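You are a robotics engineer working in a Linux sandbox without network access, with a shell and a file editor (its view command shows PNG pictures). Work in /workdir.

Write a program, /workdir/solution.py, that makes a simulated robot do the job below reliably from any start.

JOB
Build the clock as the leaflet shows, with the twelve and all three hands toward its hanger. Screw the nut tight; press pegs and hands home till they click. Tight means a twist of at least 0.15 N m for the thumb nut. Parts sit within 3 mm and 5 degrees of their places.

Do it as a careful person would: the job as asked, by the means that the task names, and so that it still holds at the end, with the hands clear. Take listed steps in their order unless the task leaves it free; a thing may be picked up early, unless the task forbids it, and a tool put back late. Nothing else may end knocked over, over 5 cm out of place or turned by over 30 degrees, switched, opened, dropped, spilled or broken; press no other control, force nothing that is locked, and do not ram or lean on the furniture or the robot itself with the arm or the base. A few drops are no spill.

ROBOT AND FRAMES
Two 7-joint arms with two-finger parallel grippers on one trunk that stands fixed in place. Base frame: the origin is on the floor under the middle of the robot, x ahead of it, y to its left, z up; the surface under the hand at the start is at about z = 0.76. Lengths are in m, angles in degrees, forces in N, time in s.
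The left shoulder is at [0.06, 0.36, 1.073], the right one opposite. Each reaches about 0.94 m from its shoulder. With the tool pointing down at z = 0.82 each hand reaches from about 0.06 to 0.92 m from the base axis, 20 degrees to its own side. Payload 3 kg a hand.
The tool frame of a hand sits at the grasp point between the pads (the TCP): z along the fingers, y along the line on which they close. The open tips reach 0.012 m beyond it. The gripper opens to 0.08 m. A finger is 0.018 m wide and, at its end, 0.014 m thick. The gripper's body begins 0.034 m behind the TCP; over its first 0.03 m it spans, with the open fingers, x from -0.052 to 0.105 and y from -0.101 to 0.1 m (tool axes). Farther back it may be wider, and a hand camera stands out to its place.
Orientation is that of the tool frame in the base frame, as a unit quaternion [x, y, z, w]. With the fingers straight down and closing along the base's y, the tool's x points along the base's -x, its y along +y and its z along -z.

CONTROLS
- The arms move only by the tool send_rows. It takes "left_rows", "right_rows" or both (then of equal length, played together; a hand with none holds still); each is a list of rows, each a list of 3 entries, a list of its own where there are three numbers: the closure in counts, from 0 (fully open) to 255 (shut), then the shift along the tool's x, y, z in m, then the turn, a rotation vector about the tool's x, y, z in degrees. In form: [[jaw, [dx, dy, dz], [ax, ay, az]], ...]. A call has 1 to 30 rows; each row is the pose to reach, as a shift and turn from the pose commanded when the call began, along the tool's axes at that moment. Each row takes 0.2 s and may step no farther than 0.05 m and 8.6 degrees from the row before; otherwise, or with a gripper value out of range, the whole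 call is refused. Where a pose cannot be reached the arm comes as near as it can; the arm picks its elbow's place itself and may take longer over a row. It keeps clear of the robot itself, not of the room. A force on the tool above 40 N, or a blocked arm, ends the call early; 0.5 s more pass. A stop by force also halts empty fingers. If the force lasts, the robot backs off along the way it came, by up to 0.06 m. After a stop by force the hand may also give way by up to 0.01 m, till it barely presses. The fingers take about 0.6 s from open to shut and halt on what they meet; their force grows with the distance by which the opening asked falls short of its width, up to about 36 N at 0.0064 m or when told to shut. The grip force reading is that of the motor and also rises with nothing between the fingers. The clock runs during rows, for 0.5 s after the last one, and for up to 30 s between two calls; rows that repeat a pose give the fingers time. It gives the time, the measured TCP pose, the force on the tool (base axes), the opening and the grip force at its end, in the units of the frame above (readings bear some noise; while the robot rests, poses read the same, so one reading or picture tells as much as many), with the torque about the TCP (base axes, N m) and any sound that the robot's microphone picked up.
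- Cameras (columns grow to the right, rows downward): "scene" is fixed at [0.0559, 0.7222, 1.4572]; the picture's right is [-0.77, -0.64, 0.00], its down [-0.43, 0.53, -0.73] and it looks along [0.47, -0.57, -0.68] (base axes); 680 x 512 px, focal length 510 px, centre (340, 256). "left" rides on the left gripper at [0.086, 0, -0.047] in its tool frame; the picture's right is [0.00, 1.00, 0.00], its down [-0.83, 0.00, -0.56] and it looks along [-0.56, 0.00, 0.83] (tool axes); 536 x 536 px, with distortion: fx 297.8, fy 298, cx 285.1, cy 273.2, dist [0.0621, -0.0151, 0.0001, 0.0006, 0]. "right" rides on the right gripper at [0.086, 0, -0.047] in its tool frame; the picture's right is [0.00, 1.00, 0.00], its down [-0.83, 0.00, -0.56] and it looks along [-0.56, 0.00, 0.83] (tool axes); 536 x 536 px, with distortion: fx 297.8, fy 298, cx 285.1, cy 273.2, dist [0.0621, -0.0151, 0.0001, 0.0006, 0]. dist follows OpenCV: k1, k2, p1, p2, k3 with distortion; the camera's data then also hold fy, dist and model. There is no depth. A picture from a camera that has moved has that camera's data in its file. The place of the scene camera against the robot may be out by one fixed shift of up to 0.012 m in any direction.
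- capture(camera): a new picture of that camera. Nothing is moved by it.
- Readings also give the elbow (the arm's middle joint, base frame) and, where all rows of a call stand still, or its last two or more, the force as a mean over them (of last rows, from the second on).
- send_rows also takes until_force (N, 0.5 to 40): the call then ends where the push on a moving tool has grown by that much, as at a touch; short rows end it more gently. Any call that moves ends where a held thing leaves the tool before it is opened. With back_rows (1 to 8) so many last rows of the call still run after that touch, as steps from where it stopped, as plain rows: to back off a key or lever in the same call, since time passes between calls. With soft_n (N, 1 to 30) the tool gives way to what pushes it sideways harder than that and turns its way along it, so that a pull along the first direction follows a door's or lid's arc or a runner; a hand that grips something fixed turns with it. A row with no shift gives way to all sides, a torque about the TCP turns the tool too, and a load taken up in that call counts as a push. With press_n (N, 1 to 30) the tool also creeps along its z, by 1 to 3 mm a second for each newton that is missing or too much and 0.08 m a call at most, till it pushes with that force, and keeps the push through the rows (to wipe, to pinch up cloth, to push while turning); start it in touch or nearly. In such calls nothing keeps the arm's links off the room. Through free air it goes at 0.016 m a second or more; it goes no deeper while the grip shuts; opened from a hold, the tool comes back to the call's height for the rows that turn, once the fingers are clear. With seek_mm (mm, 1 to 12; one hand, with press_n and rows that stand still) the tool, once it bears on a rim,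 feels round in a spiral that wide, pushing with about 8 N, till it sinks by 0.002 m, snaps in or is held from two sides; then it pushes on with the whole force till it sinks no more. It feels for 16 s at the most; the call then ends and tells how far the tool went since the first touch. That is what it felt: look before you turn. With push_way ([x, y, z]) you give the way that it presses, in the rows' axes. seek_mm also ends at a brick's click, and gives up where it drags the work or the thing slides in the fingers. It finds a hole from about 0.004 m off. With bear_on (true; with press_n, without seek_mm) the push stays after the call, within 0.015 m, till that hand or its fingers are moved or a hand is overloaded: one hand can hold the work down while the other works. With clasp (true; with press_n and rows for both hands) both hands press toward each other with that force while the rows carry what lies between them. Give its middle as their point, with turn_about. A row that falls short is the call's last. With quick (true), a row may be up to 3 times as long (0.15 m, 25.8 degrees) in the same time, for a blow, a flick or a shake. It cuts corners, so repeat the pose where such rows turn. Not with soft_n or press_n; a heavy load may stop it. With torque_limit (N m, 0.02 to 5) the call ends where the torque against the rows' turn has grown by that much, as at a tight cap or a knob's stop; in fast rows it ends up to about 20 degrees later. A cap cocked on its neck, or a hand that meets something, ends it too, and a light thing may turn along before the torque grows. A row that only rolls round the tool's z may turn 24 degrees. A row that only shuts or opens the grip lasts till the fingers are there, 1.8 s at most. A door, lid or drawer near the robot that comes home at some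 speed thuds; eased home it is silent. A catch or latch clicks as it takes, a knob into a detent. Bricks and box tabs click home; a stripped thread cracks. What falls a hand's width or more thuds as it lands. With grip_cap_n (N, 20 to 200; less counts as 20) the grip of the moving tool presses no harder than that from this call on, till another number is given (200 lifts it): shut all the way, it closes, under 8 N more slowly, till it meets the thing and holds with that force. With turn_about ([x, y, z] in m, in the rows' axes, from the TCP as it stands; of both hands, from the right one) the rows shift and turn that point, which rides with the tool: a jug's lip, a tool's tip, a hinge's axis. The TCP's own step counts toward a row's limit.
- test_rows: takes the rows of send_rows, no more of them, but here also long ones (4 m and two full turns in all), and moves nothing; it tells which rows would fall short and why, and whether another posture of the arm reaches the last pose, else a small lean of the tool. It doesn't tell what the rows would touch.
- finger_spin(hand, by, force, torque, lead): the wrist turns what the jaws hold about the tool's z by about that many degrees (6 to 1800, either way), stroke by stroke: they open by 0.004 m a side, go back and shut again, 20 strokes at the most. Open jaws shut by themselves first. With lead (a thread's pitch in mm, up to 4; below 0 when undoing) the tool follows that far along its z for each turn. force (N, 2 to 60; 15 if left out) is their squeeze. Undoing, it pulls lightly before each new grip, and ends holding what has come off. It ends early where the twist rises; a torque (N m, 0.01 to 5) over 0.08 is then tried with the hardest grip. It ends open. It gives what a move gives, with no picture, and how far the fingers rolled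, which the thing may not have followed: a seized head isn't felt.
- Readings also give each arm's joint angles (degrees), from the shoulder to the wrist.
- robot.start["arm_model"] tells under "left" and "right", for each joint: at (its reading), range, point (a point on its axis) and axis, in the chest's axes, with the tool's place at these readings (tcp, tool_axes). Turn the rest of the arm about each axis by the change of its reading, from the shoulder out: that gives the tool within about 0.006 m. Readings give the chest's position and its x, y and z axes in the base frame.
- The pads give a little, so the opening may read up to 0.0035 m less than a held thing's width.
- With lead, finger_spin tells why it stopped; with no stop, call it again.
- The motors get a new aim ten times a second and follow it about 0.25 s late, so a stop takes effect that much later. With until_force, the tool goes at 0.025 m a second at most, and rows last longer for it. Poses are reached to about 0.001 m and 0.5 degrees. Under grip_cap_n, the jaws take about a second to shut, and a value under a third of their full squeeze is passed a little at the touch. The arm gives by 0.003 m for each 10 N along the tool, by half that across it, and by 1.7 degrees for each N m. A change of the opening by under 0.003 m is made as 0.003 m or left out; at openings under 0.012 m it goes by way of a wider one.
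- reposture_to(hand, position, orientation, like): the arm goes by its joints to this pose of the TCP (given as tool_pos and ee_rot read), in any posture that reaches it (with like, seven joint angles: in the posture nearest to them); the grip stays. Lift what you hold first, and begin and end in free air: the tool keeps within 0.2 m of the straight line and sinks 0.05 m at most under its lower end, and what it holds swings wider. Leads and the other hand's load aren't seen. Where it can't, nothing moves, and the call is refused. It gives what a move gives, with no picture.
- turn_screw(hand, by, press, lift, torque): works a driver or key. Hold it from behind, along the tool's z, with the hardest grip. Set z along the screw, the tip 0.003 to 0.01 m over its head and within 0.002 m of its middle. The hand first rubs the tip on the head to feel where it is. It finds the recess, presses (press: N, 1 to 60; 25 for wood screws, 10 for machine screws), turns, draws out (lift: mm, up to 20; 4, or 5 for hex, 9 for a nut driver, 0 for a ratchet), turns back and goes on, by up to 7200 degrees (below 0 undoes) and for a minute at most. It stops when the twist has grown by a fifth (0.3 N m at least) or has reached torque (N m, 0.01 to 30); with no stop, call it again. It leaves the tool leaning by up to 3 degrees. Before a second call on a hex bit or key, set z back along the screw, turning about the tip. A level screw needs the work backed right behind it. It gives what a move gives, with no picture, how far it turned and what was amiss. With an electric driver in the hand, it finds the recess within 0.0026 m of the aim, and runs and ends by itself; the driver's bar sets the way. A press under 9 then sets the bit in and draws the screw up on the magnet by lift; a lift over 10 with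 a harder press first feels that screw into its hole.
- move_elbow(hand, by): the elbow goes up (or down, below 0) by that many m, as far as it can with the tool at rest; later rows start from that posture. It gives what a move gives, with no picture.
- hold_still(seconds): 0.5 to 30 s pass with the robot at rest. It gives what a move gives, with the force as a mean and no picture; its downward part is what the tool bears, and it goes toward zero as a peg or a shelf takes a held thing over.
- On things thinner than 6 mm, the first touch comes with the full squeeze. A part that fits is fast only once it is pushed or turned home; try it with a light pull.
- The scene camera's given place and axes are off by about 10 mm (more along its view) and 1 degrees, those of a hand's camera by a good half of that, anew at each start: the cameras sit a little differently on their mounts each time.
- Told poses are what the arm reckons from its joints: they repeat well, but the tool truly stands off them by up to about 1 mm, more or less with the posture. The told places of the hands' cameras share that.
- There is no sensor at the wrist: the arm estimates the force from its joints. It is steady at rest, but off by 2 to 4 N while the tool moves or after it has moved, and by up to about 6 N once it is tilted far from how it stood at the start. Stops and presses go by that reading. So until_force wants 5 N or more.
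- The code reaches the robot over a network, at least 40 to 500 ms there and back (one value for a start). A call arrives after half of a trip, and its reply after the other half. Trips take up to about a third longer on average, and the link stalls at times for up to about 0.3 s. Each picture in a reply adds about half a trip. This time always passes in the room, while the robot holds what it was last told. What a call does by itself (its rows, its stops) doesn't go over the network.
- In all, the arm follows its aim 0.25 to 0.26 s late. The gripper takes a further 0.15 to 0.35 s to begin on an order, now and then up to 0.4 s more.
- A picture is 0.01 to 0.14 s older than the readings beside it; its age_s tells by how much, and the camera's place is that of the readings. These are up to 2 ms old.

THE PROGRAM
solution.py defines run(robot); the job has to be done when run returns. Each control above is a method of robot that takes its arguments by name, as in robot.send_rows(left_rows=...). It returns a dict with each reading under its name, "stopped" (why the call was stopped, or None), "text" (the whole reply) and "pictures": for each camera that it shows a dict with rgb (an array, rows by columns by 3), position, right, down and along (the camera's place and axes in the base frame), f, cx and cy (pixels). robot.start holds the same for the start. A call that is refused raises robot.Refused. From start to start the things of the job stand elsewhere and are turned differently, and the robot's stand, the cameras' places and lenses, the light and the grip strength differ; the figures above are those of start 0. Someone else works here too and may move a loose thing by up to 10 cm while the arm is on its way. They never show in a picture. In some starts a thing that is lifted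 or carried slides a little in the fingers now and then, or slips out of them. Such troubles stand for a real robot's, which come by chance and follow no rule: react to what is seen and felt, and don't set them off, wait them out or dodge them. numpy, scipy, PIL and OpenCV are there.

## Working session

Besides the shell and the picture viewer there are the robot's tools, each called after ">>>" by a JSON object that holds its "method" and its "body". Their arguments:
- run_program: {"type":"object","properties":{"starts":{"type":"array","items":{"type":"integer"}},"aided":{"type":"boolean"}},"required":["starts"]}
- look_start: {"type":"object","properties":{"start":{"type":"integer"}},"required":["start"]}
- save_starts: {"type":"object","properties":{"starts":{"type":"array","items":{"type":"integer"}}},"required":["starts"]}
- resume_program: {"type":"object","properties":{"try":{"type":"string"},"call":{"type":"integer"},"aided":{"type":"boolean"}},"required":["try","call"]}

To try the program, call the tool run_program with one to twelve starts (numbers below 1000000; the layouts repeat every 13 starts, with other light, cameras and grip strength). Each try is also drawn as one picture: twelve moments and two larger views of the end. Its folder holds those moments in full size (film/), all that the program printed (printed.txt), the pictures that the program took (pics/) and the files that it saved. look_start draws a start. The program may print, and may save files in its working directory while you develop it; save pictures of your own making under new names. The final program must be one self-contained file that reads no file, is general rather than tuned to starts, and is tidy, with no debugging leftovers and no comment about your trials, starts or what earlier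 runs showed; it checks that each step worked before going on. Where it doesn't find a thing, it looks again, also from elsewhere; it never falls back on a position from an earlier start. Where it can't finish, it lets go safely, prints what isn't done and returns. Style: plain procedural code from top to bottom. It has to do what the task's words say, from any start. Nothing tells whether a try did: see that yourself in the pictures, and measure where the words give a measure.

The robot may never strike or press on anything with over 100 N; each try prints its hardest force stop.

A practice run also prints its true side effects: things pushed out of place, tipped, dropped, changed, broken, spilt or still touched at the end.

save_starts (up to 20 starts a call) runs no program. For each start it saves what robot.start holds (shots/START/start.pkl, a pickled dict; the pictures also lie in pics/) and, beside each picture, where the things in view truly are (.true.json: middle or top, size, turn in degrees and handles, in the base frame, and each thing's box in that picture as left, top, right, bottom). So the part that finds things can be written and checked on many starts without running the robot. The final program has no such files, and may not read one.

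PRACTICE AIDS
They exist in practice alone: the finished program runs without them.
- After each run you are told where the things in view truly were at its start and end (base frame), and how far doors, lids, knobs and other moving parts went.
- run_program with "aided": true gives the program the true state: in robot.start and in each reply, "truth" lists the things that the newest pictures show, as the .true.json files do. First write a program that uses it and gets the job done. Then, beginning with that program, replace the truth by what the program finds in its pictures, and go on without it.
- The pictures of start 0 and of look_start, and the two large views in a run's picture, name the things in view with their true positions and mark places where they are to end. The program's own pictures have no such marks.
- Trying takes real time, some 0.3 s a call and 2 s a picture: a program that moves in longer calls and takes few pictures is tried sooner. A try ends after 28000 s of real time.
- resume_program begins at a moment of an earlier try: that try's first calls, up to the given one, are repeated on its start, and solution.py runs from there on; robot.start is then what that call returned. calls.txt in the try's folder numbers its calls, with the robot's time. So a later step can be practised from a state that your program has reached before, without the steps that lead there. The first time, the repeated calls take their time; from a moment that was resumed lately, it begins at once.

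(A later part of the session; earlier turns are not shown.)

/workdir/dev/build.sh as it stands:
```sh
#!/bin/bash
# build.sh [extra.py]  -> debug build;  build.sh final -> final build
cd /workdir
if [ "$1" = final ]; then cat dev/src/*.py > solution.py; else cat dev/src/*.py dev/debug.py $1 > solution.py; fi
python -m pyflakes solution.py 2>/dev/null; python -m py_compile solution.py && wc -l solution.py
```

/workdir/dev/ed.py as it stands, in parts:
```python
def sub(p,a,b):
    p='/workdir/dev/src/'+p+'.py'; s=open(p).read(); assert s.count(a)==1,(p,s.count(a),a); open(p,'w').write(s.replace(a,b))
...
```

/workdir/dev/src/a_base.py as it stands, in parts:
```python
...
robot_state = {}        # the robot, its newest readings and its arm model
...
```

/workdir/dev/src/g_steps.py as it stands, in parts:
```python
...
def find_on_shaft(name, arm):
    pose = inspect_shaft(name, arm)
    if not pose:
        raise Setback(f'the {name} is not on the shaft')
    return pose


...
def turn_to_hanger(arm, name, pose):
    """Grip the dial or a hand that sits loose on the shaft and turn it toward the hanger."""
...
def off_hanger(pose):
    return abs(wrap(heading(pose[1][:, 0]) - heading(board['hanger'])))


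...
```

```bash
cd /workdir/dev; cat src/g_steps.py; cat debug.py
```

```text
# ---------------------------------------------------------------- parts that go on the shaft

LOWEST_OVER_SHAFT = 0.052       # lower than this, the TCP brings the palm onto the shaft's tip
PRESS, NUT_TORQUE, THREAD_PITCH = 22, 0.22, 0.75


def views_of_clock(arm):
    """A slanting and a steep picture of the shaft by an empty hand, which stays over it."""
    over = at_height(board['shaft'], SHAFT_TOP + 0.035)
    present = heading(-arms[arm]['aim'][:, 0])
    slanting = look_from(arm, [(over, attitude(present + extra)) for extra in (0, 30, -30, 60, -60, 90, -90, 180)])
    if not slanting:
        raise Setback(f'the {arm} hand cannot look at the clock')
    move(arm, over - arms[arm]['aim'] @ [0.05, 0, 0.03])
    return [slanting, look(arm)]


def darker_disc(view, centre):
    """How sharply the rubber washer's rim shows round a point, black on black as it is."""
    ways = np.array([turn(Z, bearing) @ X for bearing in range(0, 360, 6)])
    colours, _ = sample(view, centre + ways[:, None] * np.array([[0.0075], [0.011], [0.015], [0.0185]]))
    steps = np.diff(np.log(colours.sum(-1) + 10))
    return np.median(steps[:, 1] - (steps[:, 0] + steps[:, 2]) / 2)


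def seen_on_shaft(name, views):
    """The pose in which a part sits on the shaft, home or not; None if it is not there."""
    kind, shaft = KINDS[name], board['shaft']
    if name == 'dial':
        pose = dial_on_shaft(views)
        return pose if pose and norm(level(pose[0] - shaft)) < 0.005 else None
    if name == 'rubber washer':
        centre = shaft + SEATS[name] * Z
        return (centre, np.eye(3)) if sum(darker_disc(view, centre) for view in views) > 0.07 else None
    shape, pointer = kind['shape'], name in POINTERS
    fits = []
    for step in (0.001, 0.0005):
        patches = [make_patch(view, shaft + SEATS[name] * Z, kind['colour'], reach_of(shape) + 0.02, step)
                   for view in views]
        for patch in patches:
            if not pointer:
                screen_off(patch, [lathe((4, 47), (4, 59), (2, 83))], shaft, np.eye(3))
            for other in POINTERS[:POINTERS.index(name)] if pointer else ():
                if KINDS[other]['colour'] == kind['colour']:
                    screen_off(patch, KINDS[other]['shape'], *board['fitted'][other])
        starts = fits or [(shaft + height * Z, turn(Z, yaw)) for yaw in range(0, 360, 4 if pointer else 360)
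                          for height in np.arange(SEATS[name], SEATS[name] + 0.017, 0.004)]
        start = min(starts, key=lambda pose: np.sum(mismatch(patches, shape, *pose) ** 2))
        fits = [fit_pose(patches, shape, *start, [0.0003, 0.0003, 0.005, 2, 2, 10 * pointer])[:2]]
    high_enough = height_of(fits[0][0]) > SEATS[name] - 0.0035
    return fits[0] if high_enough and overlap(patches, shape, *fits[0]) > 0.5 else None


def see_held_dial(view):
    load = arms[view['arm']]['load']
    face = view['at'] + view['axes'] @ load['at'] - 0.005 * Z
    axes = turn(Z, heading(view['axes'] @ load['axes'][:, 0]))
    face, axes, _, count = fit_holes([view], DIAL_HOLES, face, axes, [0.002, 0.001, 0.001, 0, 0, 10], (0.016, 0.003))
    if count >= 3:
        load.update(at=view['axes'].T @ (face + 0.005 * Z - view['at']), axes=view['axes'].T @ axes)


def load_height(arm):
    return height_of(arms[arm]['at'] + arms[arm]['axes'] @ arms[arm]['load']['at'])


def feel_in(arm, force, width):
    """Press down and feel round for the hole."""
    check_load(stand(arm, 3, press_n=force, seek_mm=width))


def hold_over_shaft(arm, gap):
    """Bring the load this far over the shaft's tip; the dial and the hands face the hanger."""
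    load, axes = arms[arm]['load'], arms[arm]['aim']
    if load['kind'] == 'dial' or load['kind'] in POINTERS:
        axes = turn(Z, heading(board['hanger']) - heading(axes @ load['axes'][:, 0])) @ axes
    underside = np.concatenate(KINDS[load['kind']]['shape'])[:, 2].min()
    at = at_height(board['shaft'], SHAFT_TOP + gap - underside) - axes @ load['at']
    carry(arm, at, axes=axes, step=0.01 + gap)


def lower_onto_shaft(arm, height):
    """Thread the load on the shaft and bring its middle down to about this height."""
    load = arms[arm]['load']
    name = load['kind']
    plan = plan_placing(arm, load, board['shaft'])
    if not plan:
        raise Setback(f'the {arm} hand cannot bring the {name} to the shaft')
    axes = plan[0]
    travel(arm, plan[1], axes)
    near = look(arm)
    if name == 'dial':
        see_held_dial(near)
    else:
        see_load(near)
        carry(arm, arms[arm]['at'] - axes @ [0.045, 0, 0.01])
        views = [near, look(arm)]
        if not (locate_shaft(views) or locate_shaft(views, 0.015)):
            raise Setback('the shaft is not where it was')
    hold_over_shaft(arm, 0.02)
    if name in POINTERS:
        see_load(look(arm))
    hold_over_shaft(arm, 0.003)
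    offset = arms[arm]['aim'] @ load['at']
    height = max(height, LOWEST_OVER_SHAFT + offset[2])
    if name == 'brass washer':
        height = max(height, DIAL_HUB_TOP + FINGER_TIP + 0.0015 + offset[2])
    for _ in range(3):
        carry(arm, at_height(arms[arm]['at'], height - offset[2]), step=0.003, until_force=6)
        if load_height(arm) < height + 0.003:
            return
        if name == 'dial' or name in POINTERS:
            feel_in(arm, 9, 2)
        else:
            nudge(arm)
    if load_height(arm) > height + 0.003:
        raise Setback(f'the {name} does not go down the shaft')


def nudge(arm):
    """Work a washer or the nut past a step of the shaft, on which it rests off centre."""
    start = arms[arm]['at']
    for yaw in (0, 180, 90, 270):
        aside = start + turn(Z, yaw) @ arms[arm]['aim'][:, 0] * 0.0012
        carry(arm, aside + 0.002 * Z)
        if not carry(arm, aside - 0.004 * Z, step=0.002, until_force=6)['stopped']:
            return


def leave_shaft(arm):
    let_go(arm, float(reading(arm, 'finger_gap')) + 0.014)
    move(arm, at_height(arms[arm]['at'], SHAFT_TOP + 0.035), step=0.02)


def inspect_shaft(name, arm):
    """Look at the clock. Returns the part's pose on the shaft, or None."""
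    views = views_of_clock(arm)
    if KINDS[name]['colour'] != 'gold':
        locate_shaft(views)
    return seen_on_shaft(name, views)


def find_on_shaft(name, arm):
    pose = inspect_shaft(name, arm)
    if not pose:
        raise Setback(f'the {name} is not on the shaft')
    return pose


def bring_to_shaft(name, height, again):
    """Fetch a part and thread it on, unless it has landed there before. Returns the arm."""
    if again:
        arm = board['last arm']
        if inspect_shaft(name, arm):
            return arm
    arm = board['last arm'] = fetch(name, board['shaft'])
    lower_onto_shaft(arm, height)
    return arm


def close_on_shaft(arm, at, opening, yaws):
    """Bring the open fingers down round a part on the shaft, to a TCP position."""
    present = heading(-arms[arm]['aim'][:, 0])
    over = at_height(at, SHAFT_TOP + 0.03)
    set_opening(arm, opening)
    if not look_from(arm, [(over, attitude(yaw)) for yaw in sorted(yaws, key=lambda yaw: abs(wrap(yaw - present)))]):
        raise Setback(f'the {arm} hand cannot reach the shaft')
    move(arm, over)
    move(arm, at, step=0.004, until_force=TOUCH)


def press_from_above(arm, top, opening, yaws):
    """Push a part home with the finger tips. Returns whether it clicked."""
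    clicks = robot_state['clicks']
    close_on_shaft(arm, top + (FINGER_TIP - 0.001) * Z, opening, yaws)
    if robot_state['clicks'] == clicks:
        stand(arm, 8, press_n=PRESS + 6)
    move(arm, at_height(arms[arm]['at'], SHAFT_TOP + 0.035), step=0.02)
    return robot_state['clicks'] > clicks


def turn_to_hanger(arm, name, pose):
    """Grip the dial or a hand that sits loose on the shaft and turn it toward the hanger."""
    at, axes = pose
    error = wrap(heading(board['hanger']) - heading(axes[:, 0]))
    yaws = range(0, 360, 15) if name == 'dial' else heading(axes[:, 0]) + np.array([22.5, -22.5, 157.5, -157.5])
    grip = at_height(board['shaft'], height_of(at) + 0.011)
    yaws = [yaw for yaw in yaws if posture_for(arm, grip, attitude(yaw + error)) is not None]
    close_on_shaft(arm, grip, KINDS[name]['width'] + 0.012, yaws)
    if fingers_close_on(arm, KINDS[name]['width']):
        move(arm, arms[arm]['at'], turn(Z, error) @ arms[arm]['aim'], torque_limit=0.3)
    leave_shaft(arm)


def off_hanger(pose):
    return abs(wrap(heading(pose[1][:, 0]) - heading(board['hanger'])))


def fit_washer(name, again):
    arm = bring_to_shaft(name, SEATS[name] + 0.003, again)
    if arms[arm]['load']:
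        leave_shaft(arm)
    board['fitted'][name] = find_on_shaft(name, arm)


def fit_dial(name, again):
    lies_loose = any(part['kind'] == name for part in parts)
    arm = bring_to_shaft(name, SEATS[name] - 0.0005, again and not lies_loose)
    if arms[arm]['load']:
        leave_shaft(arm)
    for _ in range(4):
        pose = seen_on_shaft(name, views_of_clock(arm))
        if not pose:
            raise Setback('the dial is not on the shaft')
        if height_of(pose[0]) > SEATS[name] + 0.002:
            press_from_above(arm, pose[0] + 0.005 * Z, 0.016, range(0, 360, 30))
        elif off_hanger(pose) > 1.5:
            turn_to_hanger(arm, name, pose)
        else:
            board['fitted'][name] = pose
            board.update(face=pose[0] - 0.005 * Z, twelve=heading(pose[1][:, 0]))
            return
    raise Setback('the dial does not sit as it should')


def spin_tight(arm):
    """Spin the nut down its thread. Returns whether it came tight."""
    for _ in range(5):
        reply = call('finger_spin', hand=arm, by=1800, lead=THREAD_PITCH, torque=NUT_TORQUE)
        adopt_pose(arm)
        arms[arm]['aim'] = arms[arm]['axes']
        if 'torque asked' in (reply['stopped'] or ''):
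            return True
        move(arm, at_height(board['shaft'], SEATS['nut'] + 0.0105), step=0.003, until_force=TOUCH)
    return False


def close_on_nut(arm, depth):
    """Bring the open fingers round the nut, with its middle this far beyond the TCP."""
    seen = height_of(find_on_shaft('nut', arm)[0])
    # Amid the other brass the nut looks a little higher than it is.
    at = at_height(board['shaft'], SEATS['nut'] if seen < THREAD_TOP + 0.002 else THREAD_TOP + 0.0045)
    close_on_shaft(arm, at + depth * Z, 0.036, range(0, 360, 15))
    return at


def turn_nut_over(arm):
    """Lift a nut that does not bite off the shaft and lay it down the other way up."""
    nut, width = {'kind': 'nut', 'at': close_on_nut(arm, HALF_GRIP), 'axes': np.eye(3)}, KINDS['nut']['width']
    if not fingers_close_on(arm, width):
        raise Setback('the fingers did not close on the nut')
    arms[arm]['load'] = hold_of(nut, {'at': arms[arm]['at'], 'axes': arms[arm]['aim'], 'width': width})
    if carry(arm, at_height(arms[arm]['at'], SHAFT_TOP + 0.045), step=0.005, until_force=5)['stopped']:
        leave_shaft(arm)
        raise Setback('the nut does not come off')
    put_down(hand_over(arm))


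def measure_clock(arm):
    """Look at the dial and the hanger together. Returns the dial's pose."""
    present = heading(-arms[arm]['aim'][:, 0])
    target = board['face'] + 0.03 * board['hanger']
    for distance, pitch in ((0.23, 25), (0.2, 10)):
        view = look_from(arm, [view_pose(target, distance, present + extra, pitch)
                               for extra in (0, 45, -45, 90, -90, 180)])
        pose = view and dial_on_shaft([view])
        if pose:
            board['shaft'] = at_height(pose[0], 0)
            board.update(face=at_height(pose[0], DIAL_FACE), twelve=heading(pose[1][:, 0]))
            if locate_hanger(view):
                return pose
    raise Setback('the dial and its hanger are not in sight')


def screw_nut(name, again):
    arm = bring_to_shaft(name, THREAD_TOP - 0.001, again)
    if not arms[arm]['load']:
        close_on_nut(arm, 0.009)
    arms[arm]['load'] = None
    tight = spin_tight(arm)
    leave_shaft(arm)
    if not tight:
        turn_nut_over(arm)
        raise Setback('the nut did not come tight')
    pose = find_on_shaft(name, arm)
    dial = measure_clock(arm)
    if off_hanger(dial) > 3.5:
        close_on_nut(arm, 0.009)
        call('finger_spin', hand=arm, by=-120, force=60)
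        adopt_pose(arm)
        leave_shaft(arm)
        turn_to_hanger(arm, 'dial', dial)
        raise Setback('the dial turned with the nut')
    board['fitted'][name] = pose


def press_hand(name, again):
    clicks = board.setdefault(f'clicks before {name}', robot_state['clicks'])
    arm = bring_to_shaft(name, SEATS[name] + 0.001, again)
    load = arms[arm]['load']
    if load:
        if robot_state['clicks'] == clicks:
            check_load(stand(arm, 8, press_n=PRESS))
        leave_shaft(arm)
    for _ in range(4):
        pose = find_on_shaft(name, arm)
        if robot_state['clicks'] > clicks:
            board['fitted'][name] = pose
            if off_hanger(pose) > 5:
                print(f'The {name} is fast, but {off_hanger(pose):.0f} degrees off the hanger.')
            return
        if off_hanger(pose) > 2.5:
            turn_to_hanger(arm, name, pose)
        else:
            top = at_height(board['shaft'], SEATS[name] + KINDS[name]['height'] / 2)
            press_from_above(arm, top, 0 if name == 'second hand' else 0.008, range(0, 360, 30))
    raise Setback(f'the {name} does not click home')


# ---------------------------------------------------------------- the hour pegs

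def track_dial(view):
    """Follow the dial by its open holes; the case has a little play between its chocks."""
    open_holes = DIAL_HOLES[[hour % 12 for hour in range(1, 13) if hour not in board['pegs']]]
    face, axes, _, count = fit_holes([view], open_holes, board['face'], turn(Z, board['twelve']),
                                     [0.003, 0.003, 0, 0, 0, 1], (0.009, 0.002))
    if count:
        board['shaft'] = board['shaft'] + level(face - board['face'])
        board['hanger'] = turn(Z, heading(axes[:, 0]) - board['twelve']) @ board['hanger']
        board['face'], board['twelve'] = face, heading(axes[:, 0])


def peg_stands(arm, hour):
    """Look whether a peg of the right colour stands upright in this hour's hole."""
    head = hole_at(hour) + 0.006 * Z
    present = heading(-arms[arm]['aim'][:, 0])
    view = look_from(arm, [view_pose(head, 0.15, present + extra, 25) for extra in (0, 45, -45, 90, -90, 180)])
    if not view:
        raise Setback(f'the {arm} hand cannot look at the hole of the {hour}')
    track_dial(view)
    head = hole_at(hour) + 0.006 * Z
    patches = [make_patch(view, head, KINDS[peg_kind(hour)]['colour'], 0.018, 0.0005)]
    at, axes, _ = fit_pose(patches, [PEG_CAP], head, np.eye(3), [0.003, 0.003, 0.002, 0, 0, 0])
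    return overlap(patches, [PEG_CAP], at, axes) > 0.6 and norm(level(at - head)) < 0.0025


def tip_of_peg(arm):
    load = arms[arm]['load']
    return load['at'] - PEG_TIP * load['axes'][:, 2]


def touch_with_peg(arm, spot):
    """Set the held peg upright with its tip on a place of the dial. Returns how high the tool stands."""
    if height_of(arms[arm]['at']) < DIAL_FACE + 0.03:
        carry(arm, arms[arm]['at'] + 0.0045 * Z)
        adopt_pose(arm)
    axes = align(arms[arm]['aim'] @ arms[arm]['load']['axes'][:, 2], Z) @ arms[arm]['aim']
    carry(arm, spot + 0.003 * Z - axes @ tip_of_peg(arm), axes=axes, step=0.015)
    press_peg(arm, 4, press_n=TOUCH, bear_on=True)
    return arms[arm]['at'][2]


def press_peg(arm, rows, **limits):
    check_load(stand(arm, rows, push_way=(-arms[arm]['aim'][2]).tolist(), **limits))


def see_tip(view):
    """Measure how the peg stands in the fingers, while its tip is known to rest on the dial."""
    load = arms[view['arm']]['load']
    tip = view['at'] + view['axes'] @ tip_of_peg(view['arm'])
    if tip[2] > board['face'][2] + 0.004:
        raise Setback('something lies in the way of the peg')
    head = at_height(view['at'] + view['axes'] @ load['at'], height_of(board['face']) + PEG_TIP)
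    frame = turn(Z, heading(view['axes'][:, 0]))
    shape = [piece + PEG_TIP * Z for piece in PEG]
    patches = [make_patch(view, head - 0.005 * Z, 'not white', 0.015, 0.0003)]
    # Only the stem and the shoulder stand clear against the dial.
    for layer in ('seen', 'mask'):
        patches[0][layer][55:] = 0
    fits = []
    for tilt in (-24, -12, 0, 12, 24):
        axes = turn(frame[:, 1], tilt) @ view['axes'] @ load['axes']
        tip = at_height(head - PEG_TIP * axes[:, 2], height_of(board['face']))
        fits.append(fit_pose(patches, shape, tip, axes, [0.004, 0.0005, 0, 0, 10, 0], frame))
    tip, axes, _ = min(fits, key=lambda fit: fit[2])
    if overlap(patches, shape, tip, axes) > 0.7:
        load.update(at=view['axes'].T @ (tip + PEG_TIP * axes[:, 2] - view['at']), axes=view['axes'].T @ axes)


def insert_peg(arm, hour):
    """Set the tip down behind the hole, look at both, find the hole's mouth by touch and press."""
    load = arms[arm]['load']
    plan = plan_placing(arm, load, hole_at(hour) + 0.006 * Z)
    if not plan:
        raise Setback(f'the {arm} hand cannot bring the peg to the hole of the {hour}')
    axes, joints = plan
    travel(arm, joints, axes)
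    view = look(arm)
    see_load(view)
    track_dial(view)
    for _ in range(3):
        beside = touch_with_peg(arm, hole_at(hour) - 0.011 * level(axes[:, 0]))
        view = look(arm)
        track_dial(view)
        see_tip(view)
        if angle_between(load['axes'][:, 2], -Z) > 18:
            raise Setback('the peg sits askew in the fingers')
        if angle_between(arms[arm]['aim'] @ load['axes'][:, 2], Z) < 4:
            break
    hole = next((spot for spot in dark_spots(view, hole_at(hour), np.eye(3), 0.009)
                 if norm(spot - hole_at(hour)) < 0.002), hole_at(hour))
    if any(touch_with_peg(arm, hole + level(axes @ [x + 0.3, y, 0]) / 1000) < beside - 0.0008
           for x, y in ((0, 0), (1.2, 0), (-1.2, 0), (0, 1.2), (0, -1.2), (2.4, 0), (-2.4, 0), (0, 0))):
        press_peg(arm, 8, press_n=PRESS)
    else:
        press_peg(arm, 3, press_n=PRESS, seek_mm=2)
    let_go(arm, 0.024)
    move(arm, at_height(arms[arm]['at'], DIAL_FACE + 0.055), step=0.025)


def set_peg(hour, again):
    name, hole = peg_kind(hour), hole_at(hour)
    clicks = board.setdefault(f'clicks before {hour}', robot_state['clicks'])
    if robot_state['clicks'] == clicks and not (again and peg_stands(board['last arm'], hour)):
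        for part in [part for part in parts if part['kind'] != name and norm(part['at'] - hole) < 0.03]:
            set_aside(part)
        board['last arm'] = fetch(name, hole + 0.006 * Z)
        insert_peg(board['last arm'], hour)
    for _ in range(3):
        if robot_state['clicks'] > clicks:
            board['pegs'].append(hour)
            parts[:] = [part for part in parts if could_be_loose(part['at'])]
            return
        if not peg_stands(board['last arm'], hour):
            raise Setback(f'the {name} does not stand in the hole of the {hour}')
        yaws = heading(hole - board['face']) + np.array([0, 180, 30, -30, 150, -150])
        press_from_above(board['last arm'], hole_at(hour) + 0.012 * Z, 0, yaws)
    raise Setback(f'the peg of the {hour} does not click')


def room_to_roll(part):
    """How far a peg on its side can roll before it goes over the front edge that it lies on."""
    x, _, height = to_board(part['at'])
    if 'peg' not in part['kind'] or height > TRAY_TOP:
        return np.inf
    edge = MAT_EDGE if height > 0.003 else TABLE_EDGE
    return (x - edge) / max(norm(part['axes'][1:, 2]), 0.3)


def secure_edge_pegs(_, again):
    """Lay the pegs that could roll off the table's front edge farther in."""
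    for _ in range(4):
        part = min(parts, key=room_to_roll)
        if room_to_roll(part) > 0.008:
            return
        set_aside(part)


# ---------------------------------------------------------------- the job

ATTEMPTS = 8


def start_up(robot):
    start = robot.start
    robot_state.update(robot=robot, readings=dict(start), model=start['arm_model'], clicks=0,
                       chest_at=np.array(start['chest position']), chest_axes=np.transpose(start['chest axes']))
    parts.clear()
    board.clear()
    board.update({'fitted': {}, 'pegs': [], 'failed grips': [], 'tried places': [], 'blocked': [],
                  'last arm': 'right'})
    for arm in ARMS:
        at, axes = tool_pose(arm)
        arms[arm] = {'at': at, 'axes': axes, 'aim': axes, 'jaw': 0, 'load': None,
                     'mount': axes.T @ told_axes(start['pictures'][arm]), 'calibration': np.zeros(6),
                     'offset': np.zeros(3), 'balance': np.ones(3, np.float32)}


def take_stock(_, again):
    """Find the board, set up both cameras, and find the clock and its loose parts."""
    find_board()
    for arm in ARMS:
        calibrate(arm)
    views = look_over()
    near_shaft = sorted(views, key=lambda view: norm(camera_pose(view)[0] - board['shaft']))[:3]
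    if not locate_shaft(near_shaft, 0.02):
        raise Setback('the shaft is not in sight')
    if not any(locate_hanger(view) for view in near_shaft):
        raise Setback('the hanger is not in sight')
    list_parts(views)


def clear_hands():
    """Lift both hands off the work and lay down whatever they hold."""
    for arm in ARMS:
        if 'at' in board and height_of(arms[arm]['at']) < SHAFT_TOP + 0.02:
            if not arms[arm]['load']:
                set_opening(arm, min(float(reading(arm, 'finger_gap')) + 0.008, FULL_OPENING))
            check_load(back_off(arm, min(0.07, SHAFT_TOP + 0.03 - height_of(arms[arm]['at']))))
        if arms[arm]['load']:
            put_down(arm)


def draw_back(_, again):
    clear_hands()
    for arm in ARMS:
        if not any(step_aside(arm, rest) for rest in rest_postures(arm)):
            move(arm, arms[arm]['at'] + 0.1 * Z)


def attempt(step, subject):
    """Do a step; after a setback clear the hands, look everything over and try again."""
    for count in range(ATTEMPTS):
        try:
            if count:
                clear_hands()
            if count and step not in (take_stock, draw_back):
                list_parts(look_over())
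            step(subject, count > 0)
            return True
        except (Setback, ArithmeticError, LookupError, TypeError, ValueError, cv2.error) as trouble:
            print(f'Setback: {trouble}.')
    return False


def run(robot):
    start_up(robot)
    steps = [('finding the parts', take_stock, None), ('securing the pegs at the edge', secure_edge_pegs, None),
             ('rubber washer', fit_washer, 'rubber washer'), ('dial', fit_dial, 'dial'),
             ('brass washer', fit_washer, 'brass washer'), ('nut', screw_nut, 'nut')]
    steps += [(f'peg {hour}', set_peg, hour) for hour in (12, 3, 6, 9, 1, 2, 4, 5, 7, 8, 10, 11)]
    steps += [(name, press_hand, name) for name in POINTERS]
    while steps and attempt(*steps[0][1:]):
        steps.pop(0)
    attempt(draw_back, None)
    print('Not done: ' + ', '.join(step[0] for step in steps) + '.' if steps else 'The clock is built.')


# ================= development hooks (not part of the final program)
import pickle as _pk, time as _tm, traceback as _tb
_log=open('log.txt','w',buffering=1); _D={'n':0,'calls':0,'t0':_tm.time(),'truth':None}
np.set_printoptions(suppress=True,precision=4,linewidth=200)
def _L(*a): print(f"[{_D['calls']} {robot_state['readings']['time']:.0f}s {_tm.time()-_D['t0']:.0f}w]",*a,file=_log)
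def _mm(v): return str((np.asarray(v)*1000).round(1).tolist())
_call=call
def call(control,**k):
    _D['calls']+=1
    r=_call(control,**k)
    if control=='capture': _D['truth']=r.get('truth'); _D['rgb']=r['pictures'][k['camera']]['rgb']
    else:
        x=[l[:200] for l in r['text'].split('\n') if not any(l.startswith(p) for p in ('left','right','chest','time','stops so'))]
        h=k.get('hand') or ('left' if 'left_rows' in k else 'right')
        if x or 'press_n' in k: _L('   ',control,h,{a:b for a,b in k.items() if a in ('press_n','seek_mm','until_force')},r[h+'_tool_pos'],'F',r[h+'_force'],'gap',r[h+'_finger_gap'],x)
    return r
_look=look
def look(arm):
    v=_look(arm); _D['n']+=1; v['n']=_D['n']; v['truth']=_D['truth']
    d={k:x for k,x in v.items() if k not in ('rgb','open')}
    d.update(png=cv2.imencode('.png',_D['rgb'][...,::-1])[1],arms=arms,board=board,parts=parts,call=_D['calls'],joints={h:reading(h,'joint angles') for h in ARMS})
    _pk.dump(d,open(f"v{_D['n']:03d}.pkl",'wb')); return v
def _centre(name,at,axes):
    if 'peg' in name: return at-0.0035*axes[:,2]
    if name in POINTERS: return at+axes[:,0]*{'hour hand':.0213,'minute hand':.0363,'second hand':.0388}[name]
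    return at-0.004*Z if name=='dial' else at
def _err(name,at,axes,truth=None):
    c=_centre(name,at,axes); key={'gold peg':'gold hour','red peg':'red hour'}.get(name,name)
    T=[t for t in (truth or _D['truth'] or []) if key in t['name'] and 'centre' in t]
    s=f"{name} b{_mm(to_board(at))} up{axes[2,2]:.2f} hd{heading(axes[:,0] if name in POINTERS or name=='dial' else -axes[:,2]):.1f}"
    if T:
        t=min(T,key=lambda t:norm(c-t['centre'])); s+=f" err{_mm(c-t['centre'])} true yaw{wrap(t.get('yaw',0)+90):.0f} tilt{t.get('tilt')}"
    return s
def _wrap(name,after=None,before=None):
    f=globals()[name]
    def g(*a,**k):
        if before: before(*a,**k)
        t=_tm.process_time(); r=f(*a,**k)
        if after: _L(name,f'v{_D["n"]} {_tm.process_time()-t:.1f}c',after(r,*a,**k))
        return r
    globals()[name]=g
def _held(arm):
    l=arms[arm]['load']; return f"{arm} hold{_mm(l['at'])} ax{l['axes'][:,2].round(2)} "+_err(l['kind'],arms[arm]['at']+arms[arm]['axes']@l['at'],arms[arm]['axes']@l['axes'])
def _ypr(R): y,p,r=Rotation.from_matrix(R@np.diag([-1.,1,-1])).as_euler('ZYX',degrees=True); return [round(y),round(p),round(-r)]
_wrap('calibrate',lambda r,h:f"{h} {_mm(arms[h]['calibration'][:3])} {arms[h]['calibration'][3:].round(2)} off{_mm(arms[h]['offset'])} board{board['at']} {heading(board['axes'][:,0]):.2f}")
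_wrap('list_parts',lambda _r,r:''.join('\n      '+_err(p['kind'],p['at'],p['axes'],[t for v in r for t in v['truth'] or []])+f" q{p.get('quality',0):.2f}" for p in parts))
_wrap('look_again',lambda r,p,v:_err(p['kind'],p['at'],p['axes'])+f" q{p.get('quality',0):.2f} n{len(v)}")
_wrap('plan_grip',lambda r,*a:r and f"{r['arm']} {r['use']} c{r['cost']:.1f} {_ypr(r['axes'])} b{_mm(to_board(r['at']))} w{r['width']} o{r['opening']:.3f}")
_wrap('pick_up',lambda r,*a,**k:f"{a[1]['arm']} {a[1]['use']} gap {reading(a[1]['arm'],'finger_gap')}")
_wrap('look_again_at_dial',lambda r,p,v:_err(p['kind'],p['at'],p['axes']))
_wrap('see_load',lambda r,v:_held(v['arm']),lambda v:_L('  prior',_held(v['arm'])))
_wrap('see_held_dial',lambda r,v:_held(v['arm']),lambda v:_L('  prior',_held(v['arm'])))
_wrap('locate_shaft',lambda r,*a:f"{r} {board['shaft']}")
_wrap('locate_hanger',lambda r,*a:f"{r} {heading(board['hanger']):.2f}")
_wrap('track_dial',lambda r,*a:f"{board['face']} {board['twelve']:.2f}")
_wrap('seen_on_shaft',lambda r,n,v:r and _err(n,*r))
_wrap('peg_stands',lambda r,a,h:f"{h} {r}")
for _n in ('put_down','hand_over','press_from_above','turn_to_hanger','tip_over','step_aside'): _wrap(_n,lambda r,*a:f"{a[0]} {r}")
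_wrap('attempt',lambda r,s,x:f"==== {s.__name__} {x} {r}")
_print=print
def print(*a,**k):
    if 'file' not in k: _L('PRINT',*a,'' if _tb.format_exc().startswith(('NoneType')) or 'Setback:' in _tb.format_exc().splitlines()[-1] else _tb.format_exc())
    _print(*a,**k)
_run=run
def run(robot):
    try: _run(robot)
    except Exception: _print(_tb.format_exc()[-1200:]); _L(_tb.format_exc())
_wrap('measure_clock',lambda r,a:_err('dial',*r)+f" hanger{heading(board['hanger']):.1f} shaft{board['shaft']}")
def _hole_err(arm):
    T=_D['truth'] or []; l=arms[arm]['load']; c=arms[arm]['at']+arms[arm]['axes']@l['at']
    P=[t for t in T if 'hour peg' in t['name'] and 'centre' in t]; D=[t for t in T if 'dial' in t['name'] and 'centre' in t]
    if not P or not D: return ''
    p=min(P,key=lambda t:norm(c-t['centre'])); h=min((np.array(D[0]['centre'])+turn(Z,D[0]['yaw']+90)@x for x in DIAL_HOLES),key=lambda h:norm(level(h-c)))
    tip=arms[arm]['at']+arms[arm]['axes']@tip_of_peg(arm); mine=min((hole_at(k) for k in range(12)),key=lambda h:norm(level(h-c)))
    return f" true peg-hole{_mm(arms[arm]['axes'].T@level(p['centre']-h))} mine tip-hole{_mm(arms[arm]['axes'].T@(tip-mine))}"
_wrap('see_tip',lambda r,v:_held(v['arm'])+_hole_err(v['arm']))
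_wrap('touch_with_peg',lambda r,a,s:f"{r:.4f} miss{_mm(arms[a]['axes'].T@(arms[a]['at']+arms[a]['axes']@tip_of_peg(a)-s))}")
_wrap('shove',lambda r,p:p['kind'])
_wrap('plan_shove',lambda r,p:r and f"{r[0]} {_ypr(r[1])} {_mm(to_board(r[2]))} {_mm(to_board(r[3]))}")
```

```bash
cd /workdir/dev; python - <<'E'
from ed import *
sub('g_steps.py','''    for _ in range(4):
        pose = find_on_shaft(name, arm)
        if robot_state['clicks'] > clicks:''','''    for leeway in (1.5, 2, 2.5, 3, 3):
        pose = find_on_shaft(name, arm)
        if robot_state['clicks'] > clicks:''')
sub('g_steps.py','''        if off_hanger(pose) > 2.5:
            turn_to_hanger(arm, name, pose)
        else:
            top''','''        if off_hanger(pose) > leeway:
            turn_to_hanger(arm, name, pose)
        else:
            top''')
E
./build.sh; cat ed.py; awk 'length>120{print FILENAME": "FNR": "length}' src/*.py
```

```text
2458 solution.py
def sub(p,a,b):
    p='/workdir/dev/src/'+p+'.py'; s=open(p).read(); assert s.count(a)==1,(p,s.count(a),a); open(p,'w').write(s.replace(a,b))
def setdef(p,name,text):
    """replace the top-level function `name` by text"""
    import re
    p='/workdir/dev/src/'+p+'.py'; s=open(p).read(); a=s.index(f'\ndef {name}(')+1
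    m=re.search(r'\n\n\n(?=\S)',s[a:]); b=a+m.start() if m else len(s.rstrip('\n'))
    text=text.strip('\n')
    open(p,'w').write(s[:a]+text+s[b:] if text else s[:a]+s[b+3:])Traceback (most recent call last):
  File "<stdin>", line 2, in <module>
  File "/workdir/dev/ed.py", line 2, in sub
    p='/workdir/dev/src/'+p+'.py'; s=open(p).read(); assert s.count(a)==1,(p,s.count(a),a); open(p,'w').write(s.replace(a,b))
                                     ~~~~^^^
FileNotFoundError: [Errno 2] No such file or directory: '/workdir/dev/src/g_steps.py.py'
```

```bash
cd /workdir/dev; python - <<'E'
from ed import *
sub('g_steps','''    for _ in range(4):
        pose = find_on_shaft(name, arm)
        if robot_state['clicks'] > clicks:''','''    for leeway in (1.5, 2, 2.5, 3, 3):
        pose = find_on_shaft(name, arm)
        if robot_state['clicks'] > clicks:''')
sub('g_steps','''        if off_hanger(pose) > 2.5:
            turn_to_hanger(arm, name, pose)
        else:
            top''','''        if off_hanger(pose) > leeway:
            turn_to_hanger(arm, name, pose)
        else:
            top''')
E
./build.sh
```

```text
2458 solution.py
```

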